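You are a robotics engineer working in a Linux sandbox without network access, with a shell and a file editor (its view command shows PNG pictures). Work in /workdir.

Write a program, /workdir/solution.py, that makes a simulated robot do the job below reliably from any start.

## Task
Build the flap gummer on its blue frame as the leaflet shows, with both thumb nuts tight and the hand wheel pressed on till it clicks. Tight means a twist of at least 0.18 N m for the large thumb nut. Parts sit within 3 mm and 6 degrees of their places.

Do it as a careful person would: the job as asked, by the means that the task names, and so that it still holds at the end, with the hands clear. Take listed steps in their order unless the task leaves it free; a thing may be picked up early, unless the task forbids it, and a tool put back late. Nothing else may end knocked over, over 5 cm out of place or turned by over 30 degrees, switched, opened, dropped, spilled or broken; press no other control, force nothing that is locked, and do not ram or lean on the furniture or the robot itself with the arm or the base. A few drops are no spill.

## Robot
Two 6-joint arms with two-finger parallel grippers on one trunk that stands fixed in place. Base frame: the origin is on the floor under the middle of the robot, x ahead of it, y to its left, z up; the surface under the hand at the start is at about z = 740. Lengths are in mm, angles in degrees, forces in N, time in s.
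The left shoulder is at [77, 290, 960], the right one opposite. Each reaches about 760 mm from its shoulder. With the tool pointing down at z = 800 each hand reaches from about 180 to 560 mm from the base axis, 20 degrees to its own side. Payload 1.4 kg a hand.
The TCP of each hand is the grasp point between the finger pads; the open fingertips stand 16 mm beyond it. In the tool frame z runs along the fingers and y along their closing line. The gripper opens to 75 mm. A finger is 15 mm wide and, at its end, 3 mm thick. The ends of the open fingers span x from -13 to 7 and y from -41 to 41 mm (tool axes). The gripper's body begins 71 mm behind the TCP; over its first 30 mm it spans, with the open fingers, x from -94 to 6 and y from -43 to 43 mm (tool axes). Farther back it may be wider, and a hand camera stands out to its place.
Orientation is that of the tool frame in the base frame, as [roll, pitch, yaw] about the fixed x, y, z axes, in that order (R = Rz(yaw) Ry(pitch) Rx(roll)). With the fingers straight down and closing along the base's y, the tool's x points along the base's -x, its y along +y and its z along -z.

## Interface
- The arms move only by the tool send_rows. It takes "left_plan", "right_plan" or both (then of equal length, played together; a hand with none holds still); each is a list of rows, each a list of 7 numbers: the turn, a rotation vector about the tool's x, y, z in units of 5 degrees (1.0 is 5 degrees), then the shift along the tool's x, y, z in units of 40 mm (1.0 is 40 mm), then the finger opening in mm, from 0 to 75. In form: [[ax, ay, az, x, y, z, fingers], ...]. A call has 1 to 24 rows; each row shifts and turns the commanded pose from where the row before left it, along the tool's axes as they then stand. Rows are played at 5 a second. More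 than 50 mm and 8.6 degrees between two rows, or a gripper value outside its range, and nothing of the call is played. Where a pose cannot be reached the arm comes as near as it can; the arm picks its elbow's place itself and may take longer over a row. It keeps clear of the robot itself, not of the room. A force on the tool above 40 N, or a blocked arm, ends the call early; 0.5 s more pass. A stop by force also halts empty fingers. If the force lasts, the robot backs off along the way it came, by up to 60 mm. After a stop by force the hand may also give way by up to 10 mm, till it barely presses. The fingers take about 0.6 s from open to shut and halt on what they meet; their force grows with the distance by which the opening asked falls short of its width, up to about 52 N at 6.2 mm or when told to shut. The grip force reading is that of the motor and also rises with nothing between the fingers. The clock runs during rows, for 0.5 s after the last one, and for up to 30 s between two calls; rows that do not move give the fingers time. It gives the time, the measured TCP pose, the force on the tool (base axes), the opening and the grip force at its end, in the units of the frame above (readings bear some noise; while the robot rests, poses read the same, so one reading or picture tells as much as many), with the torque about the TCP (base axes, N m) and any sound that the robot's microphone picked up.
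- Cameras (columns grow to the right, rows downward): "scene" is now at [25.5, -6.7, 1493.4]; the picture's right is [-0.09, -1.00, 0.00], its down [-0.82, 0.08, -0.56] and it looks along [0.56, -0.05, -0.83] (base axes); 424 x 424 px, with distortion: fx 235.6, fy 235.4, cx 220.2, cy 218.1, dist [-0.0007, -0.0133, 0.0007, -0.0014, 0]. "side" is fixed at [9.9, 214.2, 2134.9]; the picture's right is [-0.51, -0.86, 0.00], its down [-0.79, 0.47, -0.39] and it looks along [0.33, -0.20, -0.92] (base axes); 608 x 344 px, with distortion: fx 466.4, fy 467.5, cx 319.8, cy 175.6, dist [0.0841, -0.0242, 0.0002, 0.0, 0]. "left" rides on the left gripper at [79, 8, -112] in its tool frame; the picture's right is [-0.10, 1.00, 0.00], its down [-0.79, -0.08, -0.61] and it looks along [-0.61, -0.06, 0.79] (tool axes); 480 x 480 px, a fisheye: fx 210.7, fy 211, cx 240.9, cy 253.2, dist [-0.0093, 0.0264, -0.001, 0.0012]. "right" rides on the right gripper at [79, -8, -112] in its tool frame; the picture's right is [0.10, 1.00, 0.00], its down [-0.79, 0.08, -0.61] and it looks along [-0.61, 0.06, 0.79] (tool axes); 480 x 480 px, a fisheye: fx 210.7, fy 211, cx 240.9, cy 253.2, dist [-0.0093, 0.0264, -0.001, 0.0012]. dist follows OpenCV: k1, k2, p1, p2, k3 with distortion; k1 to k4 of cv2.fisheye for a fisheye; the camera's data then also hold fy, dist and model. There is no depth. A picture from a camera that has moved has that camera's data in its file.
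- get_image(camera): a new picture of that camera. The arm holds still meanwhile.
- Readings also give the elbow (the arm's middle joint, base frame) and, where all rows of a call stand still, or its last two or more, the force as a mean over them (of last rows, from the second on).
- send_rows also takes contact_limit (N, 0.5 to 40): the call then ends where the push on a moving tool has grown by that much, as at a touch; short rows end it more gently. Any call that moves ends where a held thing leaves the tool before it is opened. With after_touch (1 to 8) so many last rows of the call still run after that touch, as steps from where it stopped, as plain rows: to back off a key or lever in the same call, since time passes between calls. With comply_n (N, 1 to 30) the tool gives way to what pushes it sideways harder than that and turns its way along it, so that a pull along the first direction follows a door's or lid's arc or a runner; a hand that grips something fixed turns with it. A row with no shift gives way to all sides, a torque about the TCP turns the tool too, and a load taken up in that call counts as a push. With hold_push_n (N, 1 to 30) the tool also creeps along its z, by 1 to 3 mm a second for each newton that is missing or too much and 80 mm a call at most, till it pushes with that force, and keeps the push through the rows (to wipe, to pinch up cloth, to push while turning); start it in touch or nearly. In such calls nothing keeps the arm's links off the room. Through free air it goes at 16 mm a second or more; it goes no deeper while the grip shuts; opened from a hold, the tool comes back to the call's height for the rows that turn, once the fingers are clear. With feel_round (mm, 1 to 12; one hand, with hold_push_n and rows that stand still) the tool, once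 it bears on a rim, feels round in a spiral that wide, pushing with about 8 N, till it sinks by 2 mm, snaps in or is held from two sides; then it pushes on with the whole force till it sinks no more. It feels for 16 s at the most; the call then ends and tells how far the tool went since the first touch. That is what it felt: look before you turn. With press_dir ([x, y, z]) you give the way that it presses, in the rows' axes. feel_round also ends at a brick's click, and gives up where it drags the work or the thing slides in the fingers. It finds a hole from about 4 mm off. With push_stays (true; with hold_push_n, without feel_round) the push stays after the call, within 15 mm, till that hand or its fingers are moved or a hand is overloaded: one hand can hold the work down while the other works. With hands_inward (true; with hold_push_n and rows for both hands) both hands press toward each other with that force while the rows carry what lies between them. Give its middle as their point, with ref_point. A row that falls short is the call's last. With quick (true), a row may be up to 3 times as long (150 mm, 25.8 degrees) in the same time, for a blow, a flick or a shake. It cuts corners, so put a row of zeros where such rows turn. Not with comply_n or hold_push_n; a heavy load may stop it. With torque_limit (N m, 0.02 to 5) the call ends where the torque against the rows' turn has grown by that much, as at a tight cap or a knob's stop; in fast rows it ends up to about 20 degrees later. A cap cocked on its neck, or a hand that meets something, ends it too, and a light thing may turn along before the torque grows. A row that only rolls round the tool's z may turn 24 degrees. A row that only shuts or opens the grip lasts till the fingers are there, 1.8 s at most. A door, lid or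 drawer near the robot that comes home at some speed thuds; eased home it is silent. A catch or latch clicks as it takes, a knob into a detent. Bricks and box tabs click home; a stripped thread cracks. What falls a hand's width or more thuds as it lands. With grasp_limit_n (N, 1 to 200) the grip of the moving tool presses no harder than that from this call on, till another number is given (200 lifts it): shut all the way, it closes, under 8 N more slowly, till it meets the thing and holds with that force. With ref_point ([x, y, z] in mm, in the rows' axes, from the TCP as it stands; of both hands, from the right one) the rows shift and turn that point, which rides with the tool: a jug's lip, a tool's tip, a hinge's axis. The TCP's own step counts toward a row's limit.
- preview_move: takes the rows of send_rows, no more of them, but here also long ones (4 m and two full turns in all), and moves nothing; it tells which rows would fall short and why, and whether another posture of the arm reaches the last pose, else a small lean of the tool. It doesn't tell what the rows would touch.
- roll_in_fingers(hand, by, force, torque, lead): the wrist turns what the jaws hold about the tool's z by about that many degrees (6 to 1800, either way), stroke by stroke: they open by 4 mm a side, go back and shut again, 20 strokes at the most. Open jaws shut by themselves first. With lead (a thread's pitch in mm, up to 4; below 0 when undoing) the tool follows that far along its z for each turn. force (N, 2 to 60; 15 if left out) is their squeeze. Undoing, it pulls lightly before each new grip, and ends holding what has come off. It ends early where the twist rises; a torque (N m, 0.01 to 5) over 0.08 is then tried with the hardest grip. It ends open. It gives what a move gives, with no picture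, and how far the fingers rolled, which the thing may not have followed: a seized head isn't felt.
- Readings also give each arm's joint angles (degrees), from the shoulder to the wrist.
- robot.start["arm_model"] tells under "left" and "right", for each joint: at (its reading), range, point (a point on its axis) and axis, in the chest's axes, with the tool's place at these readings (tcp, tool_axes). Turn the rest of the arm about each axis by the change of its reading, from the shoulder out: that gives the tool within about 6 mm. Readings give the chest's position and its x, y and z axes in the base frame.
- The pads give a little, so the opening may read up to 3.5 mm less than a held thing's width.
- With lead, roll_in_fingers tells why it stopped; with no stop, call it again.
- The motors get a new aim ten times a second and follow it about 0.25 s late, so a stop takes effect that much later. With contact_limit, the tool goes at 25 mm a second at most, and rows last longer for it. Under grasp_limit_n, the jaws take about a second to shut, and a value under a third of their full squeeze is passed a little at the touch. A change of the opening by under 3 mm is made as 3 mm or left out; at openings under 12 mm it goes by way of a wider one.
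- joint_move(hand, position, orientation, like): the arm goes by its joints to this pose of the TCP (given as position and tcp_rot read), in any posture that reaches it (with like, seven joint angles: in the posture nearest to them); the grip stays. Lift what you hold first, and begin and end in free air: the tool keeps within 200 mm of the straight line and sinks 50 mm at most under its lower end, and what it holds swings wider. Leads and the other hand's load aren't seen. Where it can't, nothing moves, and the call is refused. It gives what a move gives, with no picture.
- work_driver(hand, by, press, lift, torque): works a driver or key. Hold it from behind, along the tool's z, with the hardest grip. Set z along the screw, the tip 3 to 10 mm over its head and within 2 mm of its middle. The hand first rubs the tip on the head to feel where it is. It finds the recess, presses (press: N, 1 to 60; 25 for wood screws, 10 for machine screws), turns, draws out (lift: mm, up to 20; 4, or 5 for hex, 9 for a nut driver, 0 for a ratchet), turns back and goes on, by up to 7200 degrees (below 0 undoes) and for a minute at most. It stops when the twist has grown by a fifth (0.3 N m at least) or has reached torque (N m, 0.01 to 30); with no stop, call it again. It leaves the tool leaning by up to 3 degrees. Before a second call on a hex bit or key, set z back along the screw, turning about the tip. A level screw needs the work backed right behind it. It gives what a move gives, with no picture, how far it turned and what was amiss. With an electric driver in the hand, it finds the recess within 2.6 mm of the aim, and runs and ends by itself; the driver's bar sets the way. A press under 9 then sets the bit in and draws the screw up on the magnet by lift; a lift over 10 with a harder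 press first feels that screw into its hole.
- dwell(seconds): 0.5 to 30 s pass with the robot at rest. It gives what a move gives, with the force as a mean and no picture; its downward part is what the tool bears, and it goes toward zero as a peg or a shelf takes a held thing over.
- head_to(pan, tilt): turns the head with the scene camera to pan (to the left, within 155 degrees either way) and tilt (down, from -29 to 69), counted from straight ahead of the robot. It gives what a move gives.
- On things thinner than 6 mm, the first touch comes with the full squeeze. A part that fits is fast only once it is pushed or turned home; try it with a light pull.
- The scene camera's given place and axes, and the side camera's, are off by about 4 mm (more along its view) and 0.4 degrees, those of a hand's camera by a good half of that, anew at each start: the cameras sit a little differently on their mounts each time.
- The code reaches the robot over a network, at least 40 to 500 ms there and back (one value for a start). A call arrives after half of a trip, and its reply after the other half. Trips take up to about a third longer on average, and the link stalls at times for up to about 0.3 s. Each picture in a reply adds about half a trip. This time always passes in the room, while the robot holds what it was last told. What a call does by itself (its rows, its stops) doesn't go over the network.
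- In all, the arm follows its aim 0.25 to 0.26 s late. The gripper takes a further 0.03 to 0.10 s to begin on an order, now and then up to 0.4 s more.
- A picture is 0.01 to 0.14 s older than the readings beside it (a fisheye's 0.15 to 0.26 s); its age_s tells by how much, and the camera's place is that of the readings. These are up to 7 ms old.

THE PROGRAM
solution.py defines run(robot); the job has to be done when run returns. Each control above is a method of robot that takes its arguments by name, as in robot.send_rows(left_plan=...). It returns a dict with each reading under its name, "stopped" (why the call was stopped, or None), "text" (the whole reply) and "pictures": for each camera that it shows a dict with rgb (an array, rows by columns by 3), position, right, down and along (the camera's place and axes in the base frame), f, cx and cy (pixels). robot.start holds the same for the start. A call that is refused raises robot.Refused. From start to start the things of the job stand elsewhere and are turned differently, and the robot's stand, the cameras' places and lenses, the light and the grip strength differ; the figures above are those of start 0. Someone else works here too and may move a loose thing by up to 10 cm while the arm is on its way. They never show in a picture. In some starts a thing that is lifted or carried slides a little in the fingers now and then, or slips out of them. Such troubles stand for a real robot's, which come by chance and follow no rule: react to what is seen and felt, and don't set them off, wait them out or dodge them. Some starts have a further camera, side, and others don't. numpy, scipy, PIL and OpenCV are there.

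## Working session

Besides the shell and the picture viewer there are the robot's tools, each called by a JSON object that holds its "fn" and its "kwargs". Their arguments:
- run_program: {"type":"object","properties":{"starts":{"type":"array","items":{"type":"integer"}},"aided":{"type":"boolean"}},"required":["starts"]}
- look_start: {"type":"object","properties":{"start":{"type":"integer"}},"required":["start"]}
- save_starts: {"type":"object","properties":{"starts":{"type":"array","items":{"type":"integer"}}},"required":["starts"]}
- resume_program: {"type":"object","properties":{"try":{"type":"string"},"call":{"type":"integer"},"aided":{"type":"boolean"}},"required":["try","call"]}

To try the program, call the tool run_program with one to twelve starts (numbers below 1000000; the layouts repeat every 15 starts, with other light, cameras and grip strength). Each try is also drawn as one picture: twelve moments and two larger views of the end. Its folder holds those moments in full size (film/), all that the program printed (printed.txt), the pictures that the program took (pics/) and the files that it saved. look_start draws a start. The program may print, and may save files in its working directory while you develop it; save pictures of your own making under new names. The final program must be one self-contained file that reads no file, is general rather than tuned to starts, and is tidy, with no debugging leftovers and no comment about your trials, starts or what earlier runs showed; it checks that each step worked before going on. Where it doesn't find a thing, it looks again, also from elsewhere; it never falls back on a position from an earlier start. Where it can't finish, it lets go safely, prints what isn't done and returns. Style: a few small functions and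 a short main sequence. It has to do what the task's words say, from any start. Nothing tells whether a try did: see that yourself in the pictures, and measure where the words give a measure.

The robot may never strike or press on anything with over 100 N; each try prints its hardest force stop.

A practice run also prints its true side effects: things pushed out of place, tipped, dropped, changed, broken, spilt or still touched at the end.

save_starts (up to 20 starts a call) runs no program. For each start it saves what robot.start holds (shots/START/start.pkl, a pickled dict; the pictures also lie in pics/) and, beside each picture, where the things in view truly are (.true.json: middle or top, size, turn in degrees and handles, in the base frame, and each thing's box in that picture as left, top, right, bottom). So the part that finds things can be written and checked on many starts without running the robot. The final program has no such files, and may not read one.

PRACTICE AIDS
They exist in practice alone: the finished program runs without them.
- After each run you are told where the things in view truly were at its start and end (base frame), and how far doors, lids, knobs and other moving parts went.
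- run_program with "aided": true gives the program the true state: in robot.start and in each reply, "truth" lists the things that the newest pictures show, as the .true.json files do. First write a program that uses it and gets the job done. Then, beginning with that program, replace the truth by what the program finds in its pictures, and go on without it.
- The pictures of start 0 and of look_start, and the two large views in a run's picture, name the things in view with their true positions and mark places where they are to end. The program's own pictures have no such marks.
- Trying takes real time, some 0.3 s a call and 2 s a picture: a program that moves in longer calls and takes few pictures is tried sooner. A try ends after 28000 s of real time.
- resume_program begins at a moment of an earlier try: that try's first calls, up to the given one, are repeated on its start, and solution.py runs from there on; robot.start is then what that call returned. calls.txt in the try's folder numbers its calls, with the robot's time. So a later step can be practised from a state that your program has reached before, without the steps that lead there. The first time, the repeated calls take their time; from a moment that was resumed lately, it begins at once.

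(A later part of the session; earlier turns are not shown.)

```bash
cd /workdir; ls; wc -l src/*.py; cp -r src src_024
```

```text
__pycache__
data
dev
pics
py
runs
shots
solution.py
src
src_019
src_020
src_021
src_023
start0
v
    86 src/a_geometry.py
   150 src/b_shapes.py
   100 src/b_things.py
   189 src/c_vision.py
   215 src/d_arm.py
   292 src/e_finding.py
   186 src/f_planning.py
   380 src/g_handling.py
    88 src/h_survey.py
   184 src/i_frame.py
   122 src/j_fasten.py
    96 src/k_main.py
  2088 total
```

```bash
cd /workdir; cat src/a_geometry.py src/b_things.py src/d_arm.py
```

```text
"""Builds the flap gummer with two soft arms, guided by the hand cameras. Lengths in mm, angles in degrees."""
import collections
import contextlib
import functools
import itertools

import cv2
import numpy as np
from scipy.optimize import least_squares
from scipy.spatial import ConvexHull
from scipy.spatial.transform import Rotation

BENCH = 740.0
FIRM = 200
DOWN = np.diag([-1.0, 1, -1])
UP = np.array([0.0, 0, 1])


class Trouble(Exception):
    """A step did not work out, but may be tried again."""


class Unfinished(Exception):
    """The job cannot be finished."""


# ---------------------------------------------------------------- geometry

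def turn(vector):
    return Rotation.from_rotvec(np.array(vector, float), degrees=True).as_matrix()


def rotvec(rotation):
    return Rotation.from_matrix(rotation[..., :3, :3]).as_rotvec(degrees=True)


def about(axis, angle):
    return turn(np.multiply.outer(angle, np.eye(3)["xyz".index(axis)]))


def pose(rotation=np.eye(3), place=(0, 0, 0)):
    out = np.zeros(np.broadcast_shapes(np.shape(rotation)[:-2], np.shape(place)[:-1]) + (4, 4))
    out[..., :3, :3], out[..., :3, 3], out[..., 3, 3] = rotation, place, 1
    return out


def shift(x=0, y=0, z=0):
    return pose(place=(x, y, z))


def on_bench(x, y, yaw):
    return pose(about("z", yaw), np.stack(np.broadcast_arrays(x, y, BENCH), -1))


def nudge(six):
    """The pose for a rotation vector and a shift."""
    return pose(turn(six[:3]), six[3:])


def difference(a, b):
    """The rotation vector and shift, in a's axes, that lead from a to b."""
    step = inv(a) @ b
    return np.concatenate([rotvec(step), step[..., :3, 3]], -1)


def carry(where, points):
    return np.asarray(points) @ np.swapaxes(where[..., :3, :3], -1, -2) + where[..., None, :3, 3]


def unit(vector):
    return vector / (norm(vector)[..., None] + 1e-12)


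def norm(vector):
    return np.sqrt(np.einsum("...i,...i", vector, vector))


def line(a, b, step=12.0):
    """Poses on the straight way from a to b, without a."""
    six = difference(a, b)
    count = int(max(norm(six[3:]) / step, norm(six[:3]) / 4)) + 1
    return [a @ nudge(six * (i + 1) / count) for i in range(count)]


inv = np.linalg.inv



# ---------------------------------------------------------------- the kit

# count: how many there are. rest: the height of the shape's origin when it lies ready. level, colour: where in the
# shape it is sought, and what shows there. period: the turn after which it looks the same (0: round). weight: in N.
# grips: the usual one first. gates: the heights in the frame at which it enters a fit. squeeze: the grip's force.
Kind = collections.namedtuple("Kind", "count rest level colour period weight grips gates squeeze", defaults=(0, (), (), FIRM))
# The axis that the fingers close along, the width there, the height of the pads, the lowest level for the fingertips,
# how far along the part they may be from its middle, and where across it they close.
Grip = collections.namedtuple("Grip", "axis width height lowest reach across", defaults=(0, 0))
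KINDS = {
    "frame": Kind(1, 0, 21.8, "blue", 360),
    "block": Kind(4, 0, 15, "bronze", 180, .8, [Grip("x", 20.6, 24, 1), Grip("y", 26.6, 24, 1)], [106]),
    "trough": Kind(1, 0, 22.8, "steel", 180, 1, [Grip("y", 50, 14, 6, 60), Grip("x", 2.5, 18, 13, 0, 75)], [110, 78, 28]),
    "brass roller": Kind(1, 25, 0, "brass", 360, 5.3, [Grip("y", 34, -2, -12, 20)], [114, 85]),
    "wiper": Kind(1, 0, 6.6, "yellow", 360, 1.5, [Grip("y", 8.2, 15, 13, 40)], [103, 59]),
    "red roller": Kind(1, 25, 0, "red", 180, 1.5, [Grip("y", 27.8, -1, -12, 40)], [118]),
    "cap": Kind(2, 0, 8.4, "steel", 180, .6, [Grip("y", 57.8, 4, 0), Grip("x", 22, 4, 0, 18)], [138, 120]),
    "buffer": Kind(2, 0, 9.3, "black", 0, 0, [Grip("y", 18, 4, 0)], [138], 11),
    "nut": Kind(2, 0, 12.1, "brass", 0, .4, [Grip("y", 25, 6, 0)], [138.7]),
    "wheel": Kind(1, 0, 23, "black", 0, .5, [Grip("y", 54, 19, 2)]),
    "table": Kind(1, 14, 5.8, "cream", 180, .7, [Grip("y", 56, 3, -1, 66)], [83.6]),
    "fence": Kind(2, 0, 15.6, "orange", 180, .2, [Grip("y", 51.6, 6, 0), Grip("x", 14, 6, 0, 16)], [83.6]),
}
# Parts so small that a picture does not tell how far away they are.
SMALL = ("cap", "buffer", "nut", "fence")
# How the parts may come to lie after a fall, as turns of their shapes.
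FALLS = {"block": [(90, 0, 0), (0, 90, 0), (180, 0, 0)], "fence": [(0, 90, 0)], "buffer": [(90, 0, 0)], "nut": [(90, 0, 0)],
         "wheel": [(40, 0, 0), (180, 0, 0)], "table": [(0, 0, 0)], "brass roller": [(0, 0, 0)], "red roller": [(0, 0, 0)]}
# The leaflet's steps: each part with its seat in the frame's axes.
STEPS = [
    *[("block", shift(s * 90, 15.4, 45.5)) for s in BOTH],
    ("trough", shift(0, 15.4, 23)),
    ("brass roller", shift(0, 15.4, 54.5)),
    ("wiper", shift(0, 53.3, 48.5)),
    *[("block", shift(s * 90, 15.4, 76.5)) for s in BOTH],
    ("red roller", shift(0, 15.4, 85.5)),
    *[("cap", shift(s * 90, 15.4, 108.5)) for s in BOTH],
    *[("buffer", shift(s * 90, 35.4, 117.2)) for s in BOTH],
    *[("nut", shift(s * 90, 35.4, 127)) for s in BOTH],
    ("wheel", pose(about("y", 90), (106, 15.4, 54.5))),
    ("table", shift(0, -37.1, 64)),
    *[("fence", shift(s * 66, -37.1, 69.8)) for s in BOTH],
]


class Thing:
    """A thing on the bench, or one that rides on a hand or on the frame."""

    def __init__(self, kind, where):
        self.kind, self.shape = kind, SHAPES[kind]
        self.put(where)

    @property
    def pose(self):
        return self.on.pose @ self.local if self.on else self.local

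    @property
    def place(self):
        return self.pose[:3, 3]

    @property
    def corners(self):
        return carry(self.pose, self.shape.corners)

    def put(self, where, on=None, anchored=True):
        """Notes the thing's pose. Later measurements are drawn toward the last one that was anchored."""
        self.on, self.local = on, inv(on.pose) @ where if on else where
        self.anchor = self.local if anchored else self.anchor


@functools.lru_cache
def symmetries(kind):
    """The turns that leave a part as it was."""
    period = KINDS[kind].period or 15
    rolls = np.arange(0, 360, 15) if "roller" in kind else [0]
    return pose(about("z", np.arange(0, 360, period))[:, None] @ about("x", rolls)).reshape(-1, 4, 4)


def alike(kind, where, wanted):
    """Of the poses that are as good as where, the one that is turned most like wanted."""
    poses = where @ symmetries(kind)
    return poses[(poses * wanted)[:, :3, :3].sum((1, 2)).argmax()]


def stances(kind):
    """The ways a thing may rest on the bench; in the first it lies ready."""
    shape, fallen = SHAPES[kind], [turn(fall) for fall in FALLS.get(kind, ())]
    return [shift(z=KINDS[kind].rest), *[pose(r, [*-r[:2] @ shape.middle, -(shape.corners @ r[2]).min()]) for r in fallen]]


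def levelled(kind, where):
    """The pose of a thing that rests on the bench, nearest to a measured one."""
    ways = (np.array(stances(kind))[:, None] @ symmetries(kind)).reshape(-1, 4, 4)
    flat = where @ inv(ways)
    yaws = np.degrees(np.arctan2(flat[:, 1, 0] - flat[:, 0, 1], flat[:, 0, 0] + flat[:, 1, 1]))
    poses = on_bench(0, 0, yaws) @ ways
    poses[:, :2, 3] = where[:2, 3]
    return poses[norm(difference(where, poses)).argmin()]


# ---------------------------------------------------------------- arms

LOWEST = np.array([-145, -88, -72, -178, -80, -118.0])
HIGHEST = np.array([145, 118, 85, -2, 80, 118.0])
UPPER_ARM, FOREARM, WRIST, TOOL = np.array([(0, 0, 264), (245, 0, 60), (0, 0, -74), (-44, 0, -166.3)])
# For each joint: its stiffness in N mm a degree, the middle and half the width of the band of aims in which friction
# holds it, by how much it scatters in a small step, and by how many rows it trails the shoulder.
STIFFNESS = np.array([1400, 1400, 1400, 175, 175, 175])
SAG, SLACK = np.array([0, -.3, -.15, 0, 0, 0]), np.array([.33, 1.5, .85, 1.1, 1.1, .8])
SCATTER, LAG = np.array([.07, .25, .25, .14, .1, .12]), np.array([0, 0, 0, .6, .6, .6])


def links(side, joints):
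    """The poses of elbow, wrist and tool for the joint angles of the left (side 1) or right (-1) arm."""
    swing, shoulder, elbow, pitch, roll, spin = np.moveaxis(joints, -1, 0)
    elbow = (shift(60, 300 * side, 960) @ pose(about("z", swing)) @ pose(about("y", shoulder), (20, 0, 0))
             @ pose(about("y", elbow), UPPER_ARM))
    wrist = elbow @ pose(about("y", pitch), FOREARM)
    return elbow, wrist, wrist @ pose(about("x", roll) @ about("z", spin), WRIST) @ pose(DOWN, TOOL)


def inverse(side, tool):
    """The joint angles for one or many poses of the tool; out of reach, the elbow's goes beyond its range."""
    rotation = tool[..., :3, :3] @ DOWN
    x, y, z = np.moveaxis(tool[..., :3, 3] - rotation @ TOOL - [60, 300 * side, 960], -1, 0)
    swing = np.arctan2(y, x)
    cos, sin = np.cos(swing)[..., None], np.sin(swing)[..., None]
    ahead, aside = cos * rotation[..., 0, :] + sin * rotation[..., 1, :], cos * rotation[..., 1, :] - sin * rotation[..., 0, :]
    pitch = np.arctan2(ahead[..., 2], rotation[..., 2, 2])
    x, z, upper, fore = np.hypot(x, y) - 20 + 74 * np.sin(pitch), z + 74 * np.cos(pitch), norm(UPPER_ARM), norm(FOREARM)
    bend = np.arccos(np.clip((x * x + z * z - upper ** 2 - fore ** 2) / (2 * upper * fore), -1, 1))
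    shoulder = np.arctan2(x, z) - np.arctan2(fore * np.sin(bend), upper + fore * np.cos(bend))
    elbow = bend - np.arctan2(FOREARM[0], FOREARM[2])
    return np.degrees(np.stack([swing, shoulder, elbow, pitch - shoulder - elbow, -np.arcsin(aside[..., 2].clip(-1, 1)),
                                np.arctan2(aside[..., 0], aside[..., 1])], -1))


class Hand:
    """One arm with its gripper and camera. It is steered by its joint angles, which are soft and stick."""

    def __init__(self, robot, name):
        self.robot, self.name, self.side = robot, name, 1 if name == "left" else -1
        self.shoulder = np.array([60, 300 * self.side, 960])
        self.offsets, self.sag, self.slack = np.zeros(6), SAG, SLACK
        self.lead, self.opening, self.squeeze, self.held, self.heard = np.zeros(6), 75.0, FIRM, None, ""
        self.read(robot.start)
        self.aim = self.joints
        camera = robot.start["pictures"][name]
        axes = turn(rotvec(np.transpose([camera["right"], camera["down"], camera["along"]])))
        self.mount = inv(self.pose) @ pose(axes, camera["position"])

    def read(self, reply):
        name, side = self.name, self.side
        rough = np.delete(reply[name + "_joint angles"], 2) * [-side, 1, 1, 1, side, side] - [0, 0, 90, 90, 90 * side, 0]
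        rotation = Rotation.from_euler("xyz", reply[name + "_tcp_rot"], degrees=True).as_matrix()
        self.joints = np.clip(inverse(side, pose(rotation, reply[name + "_position"])), rough - .1, rough + .1)
        self.gap, self.reply = reply[name + "_width"], reply
        self.heard += "".join(row for row in reply["text"].splitlines() if "heard" in row)

    def tool_at(self, joints):
        return links(self.side, joints + self.offsets)[2]

    @property
    def pose(self):
        return self.tool_at(self.joints)

    @property
    def eye(self):
        return (self.pose @ self.mount)[:3, 3]

    @property
    def gripping(self):
        return self.gap > 1.2 and self.reply[self.name + "_grip_force"] > 4

    def joints_for(self, tool):
        return inverse(self.side, tool) - self.offsets

    def margin(self, tool, which=slice(6)):
        """How far the joints stay from the ends of their ranges at these poses; the elbow's counts less."""
        joints = self.joints_for(tool)
        return (np.minimum(joints - LOWEST, HIGHEST - joints) * [1, 1, .5, 1, 1, 1])[..., which].min(-1)

    def nearest(self, tool):
        """The joint angles for a pose, which is leant outward as far as the reach demands."""
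        axis = unit(np.cross(tool[:3, 3] - self.shoulder, UP))
        leant = pose(turn(np.outer(np.arange(0, 60, .5), axis)) @ tool[:3, :3], tool[:3, 3])
        return np.clip(self.joints_for(leant[np.minimum(self.margin(leant, slice(1, 4)), 1).argmax()]), LOWEST, HIGHEST)

    def hull(self, joints, gap):
        """Points on fingers, gripper and forearm."""
        elbow, wrist, tool = links(self.side, joints + self.offsets)
        under = [(x, y, z) for x, z in ((40, -35), (100, 15), (160, 25), (220, 20)) for y in (-25, 25)]
        motors = [(x, y, z) for x in (-95, -30, 35) for y in (-30, 30) for z in (-105, -30)]
        gripper = np.vstack([finger_points(round(gap)), HOUSING])
        return np.concatenate([carry(tool, gripper), carry(elbow, under), carry(wrist, motors)], -2)

    def slopes(self, joints, place):
        """How the tool turns, and how a place on it shifts, for a degree of each joint."""
        tools = self.tool_at(joints + np.eye(7, 6, -1) / 100)
        marks = tools @ inv(tools[0]) @ shift(*place)
        return difference(marks[0], marks[1:]) * 100

    def look(self):
        return View(self.robot.get_image(camera=self.name)["pictures"][self.name], self)

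    def jump(self, joints):
        """Goes by the joints; afterwards the aim is known for certain."""
        goal = links(self.side, joints)[2]
        angles = Rotation.from_matrix(goal[:3, :3]).as_euler("xyz", degrees=True)
        with contextlib.suppress(self.robot.Refused):
            self.read(self.robot.joint_move(hand=self.name, position=goal[:3, 3].tolist(), orientation=angles.tolist()))
        self.aim = joints

    def rows(self, aims):
        """The rows that lead the aim through these joint angles."""
        rows = []
        for aim in np.clip(aims, LOWEST, HIGHEST):
            for count in itertools.count(1):
                poses = links(self.side, np.linspace(self.aim, aim, count + 1))[2]
                steps = difference(poses[:-1], poses[1:])
                if norm(steps[:, :3]).max() < 8.4 and norm(steps[:, 3:]).max() < 48:
                    break
            rows += [[*step.tolist(), float(self.opening)] for step in steps / [5, 5, 5, 40, 40, 40]]
            self.aim = aim
        return rows

    def play(self, aims, again=True):
        rows = self.rows(aims)
        for first in range(0, len(rows), 24):
            self.read(self.robot.send_rows(grasp_limit_n=self.squeeze, **{self.name + "_plan": rows[first:first + 24]}))
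            if self.reply["stopped"] or "out of reach" in self.reply["text"]:
                reason = self.reply["stopped"] or "out of reach"
                self.jump(self.joints)
                if again and "left the tool" in reason and (self.gripping or not self.held):
                    return self.play(aims[norm(np.array(aims) - self.aim).argmin():], False)
                raise Trouble(f"the {self.name} arm was stopped: {reason}")

    def give(self, joints, place, force, torque=(0, 0, 0)):
        """By how much the joints give way when the tool exerts a force at a place, and a torque in N mm."""
        slopes = self.slopes(joints, place)
        return (np.degrees(slopes[:, 3:]) @ force + slopes[:, :3] @ torque) / STIFFNESS

    def bias(self, joints):
        """By how much the aim has to lead the joints to bear the arm and what it holds, and to push as intended."""
        if not self.held:
            return self.sag + self.lead
        place = (self.tool_at(joints) @ self.held.local)[:3, 3]
        return self.sag + self.lead + self.give(joints, place, UP * KINDS[self.held.kind].weight)

    def follow(self, path, free=True):
        """Drags the joints through these angles, then lets them rest in the middle of their friction. In free air,
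        what they fall short by corrects the idea of that friction."""
        aims, start, stuck, way = [], self.joints, self.joints, np.zeros(6)
        for goal, speed in zip(path, np.gradient([start, *path, path[-1]], axis=0)[1:]):
            moving = np.abs(goal - stuck) > .08
            way, stuck = np.where(moving, np.sign(goal - stuck), way), np.where(moving, goal, stuck)
            rest = stuck + self.bias(stuck)
            aims.append(rest + way * self.slack + LAG * speed)
        self.play([*aims, *[rest + way * self.slack] * 2, rest])
        if free:
            short = np.clip(way * (stuck - self.joints), -.8, .8)
            short = np.where(np.abs(self.joints - start) < .1, np.maximum(short, .3 * SLACK * np.abs(way)), short)
            self.slack = np.clip(self.slack + .4 * short, .7 * SLACK, 1.8 * SLACK)
            self.sag = np.clip(self.sag + .3 * short * way, SAG - SLACK, SAG + SLACK)

    def glide(self, path, pace=1.0, free=True):
        """Follows a path of joint angles with a soft start and stop; pace 1 is about 170 mm a second."""
        path = np.vstack([self.joints, *path])
        tools = self.tool_at(path)
        steps = difference(tools[:-1], tools[1:])
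        gone = np.cumsum([0, *np.maximum(norm(steps[:, :3]) / 6.5, norm(steps[:, 3:]) / 34) + 1e-6]) / pace
        count = int(gone[-1] + min(4, 1 + 2 * gone[-1]))
        speeds = np.minimum(np.minimum(np.arange(count), np.arange(count)[::-1]) + .7, 3.5)
        times = np.cumsum(speeds) / speeds.sum() * gone[-1]
        self.follow(np.transpose([np.interp(times, gone, angles) for angles in path.T]), free)

    def way(self, start, goal):
        return [self.nearest(tool) for tool in line(start, goal)]

    def move(self, goal, pace=1.0, free=True):
        self.glide(self.way(self.pose, goal), pace, free)

    def grip(self, opening, squeeze=FIRM):
        rows, self.opening, self.squeeze = 3 + int(abs(opening - self.gap) / 25), opening, squeeze
        self.play([self.joints + self.bias(self.joints)] * rows)
        for _ in range(3):
            if opening == 0 and self.reply[self.name + "_grip_force"] < .6 * min(squeeze, 40):
                self.play([self.aim] * 4)

    def settle(self, goal, place, spread, dip=False, tries=6):
        """Brings the tool to a pose with as few joints as will do. spread: the turns and the shifts at a place
        that are tolerable. With dip the shoulder only keeps the height, and the goal is reached later by that joint alone."""
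        level = carry(self.pose @ inv(goal), place)[0, 2]
        for _ in range(tries):
            here = carry(self.pose @ inv(goal), place)[0]
            error = np.r_[rotvec(goal @ inv(self.pose)), place - here] / spread
            slopes, choices = self.slopes(self.joints, here) / spread, []
            for moved in itertools.product((0, 1), (1,) if dip else (0, 1), *[(0, 1)] * 4):
                step = np.linalg.lstsq(slopes.T * moved, error, rcond=None)[0]
                noise = SCATTER * norm(slopes) * moved * [1, not dip, 1, 1, 1, 1]
                choices.append((norm(error - step @ slopes) ** 2 + noise @ noise + .2 * sum(moved), step))
            step = min(choices, key=lambda choice: choice[0])[1] * [1, not dip, 1, 1, 1, 1]
            if np.abs(step).max() < .08 or choices[0][0] < 1.2:
                return
            rises = slopes[:, 5] * spread[5]
            if dip and abs(drift := here[2] + step @ rises - level) > 4:
                step[1] = -drift / rises[1]
            self.follow([self.joints + step + np.sign(step.round(3)) * .05])

    def dip(self, place, depth):
        """Lowers a place on the tool by the shoulder alone, which keeps the other joints' errors out of it."""
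        angle = -depth / self.slopes(self.joints, place)[1, 5]
        self.glide([self.joints + np.eye(6)[1] * angle], .1, False)
```

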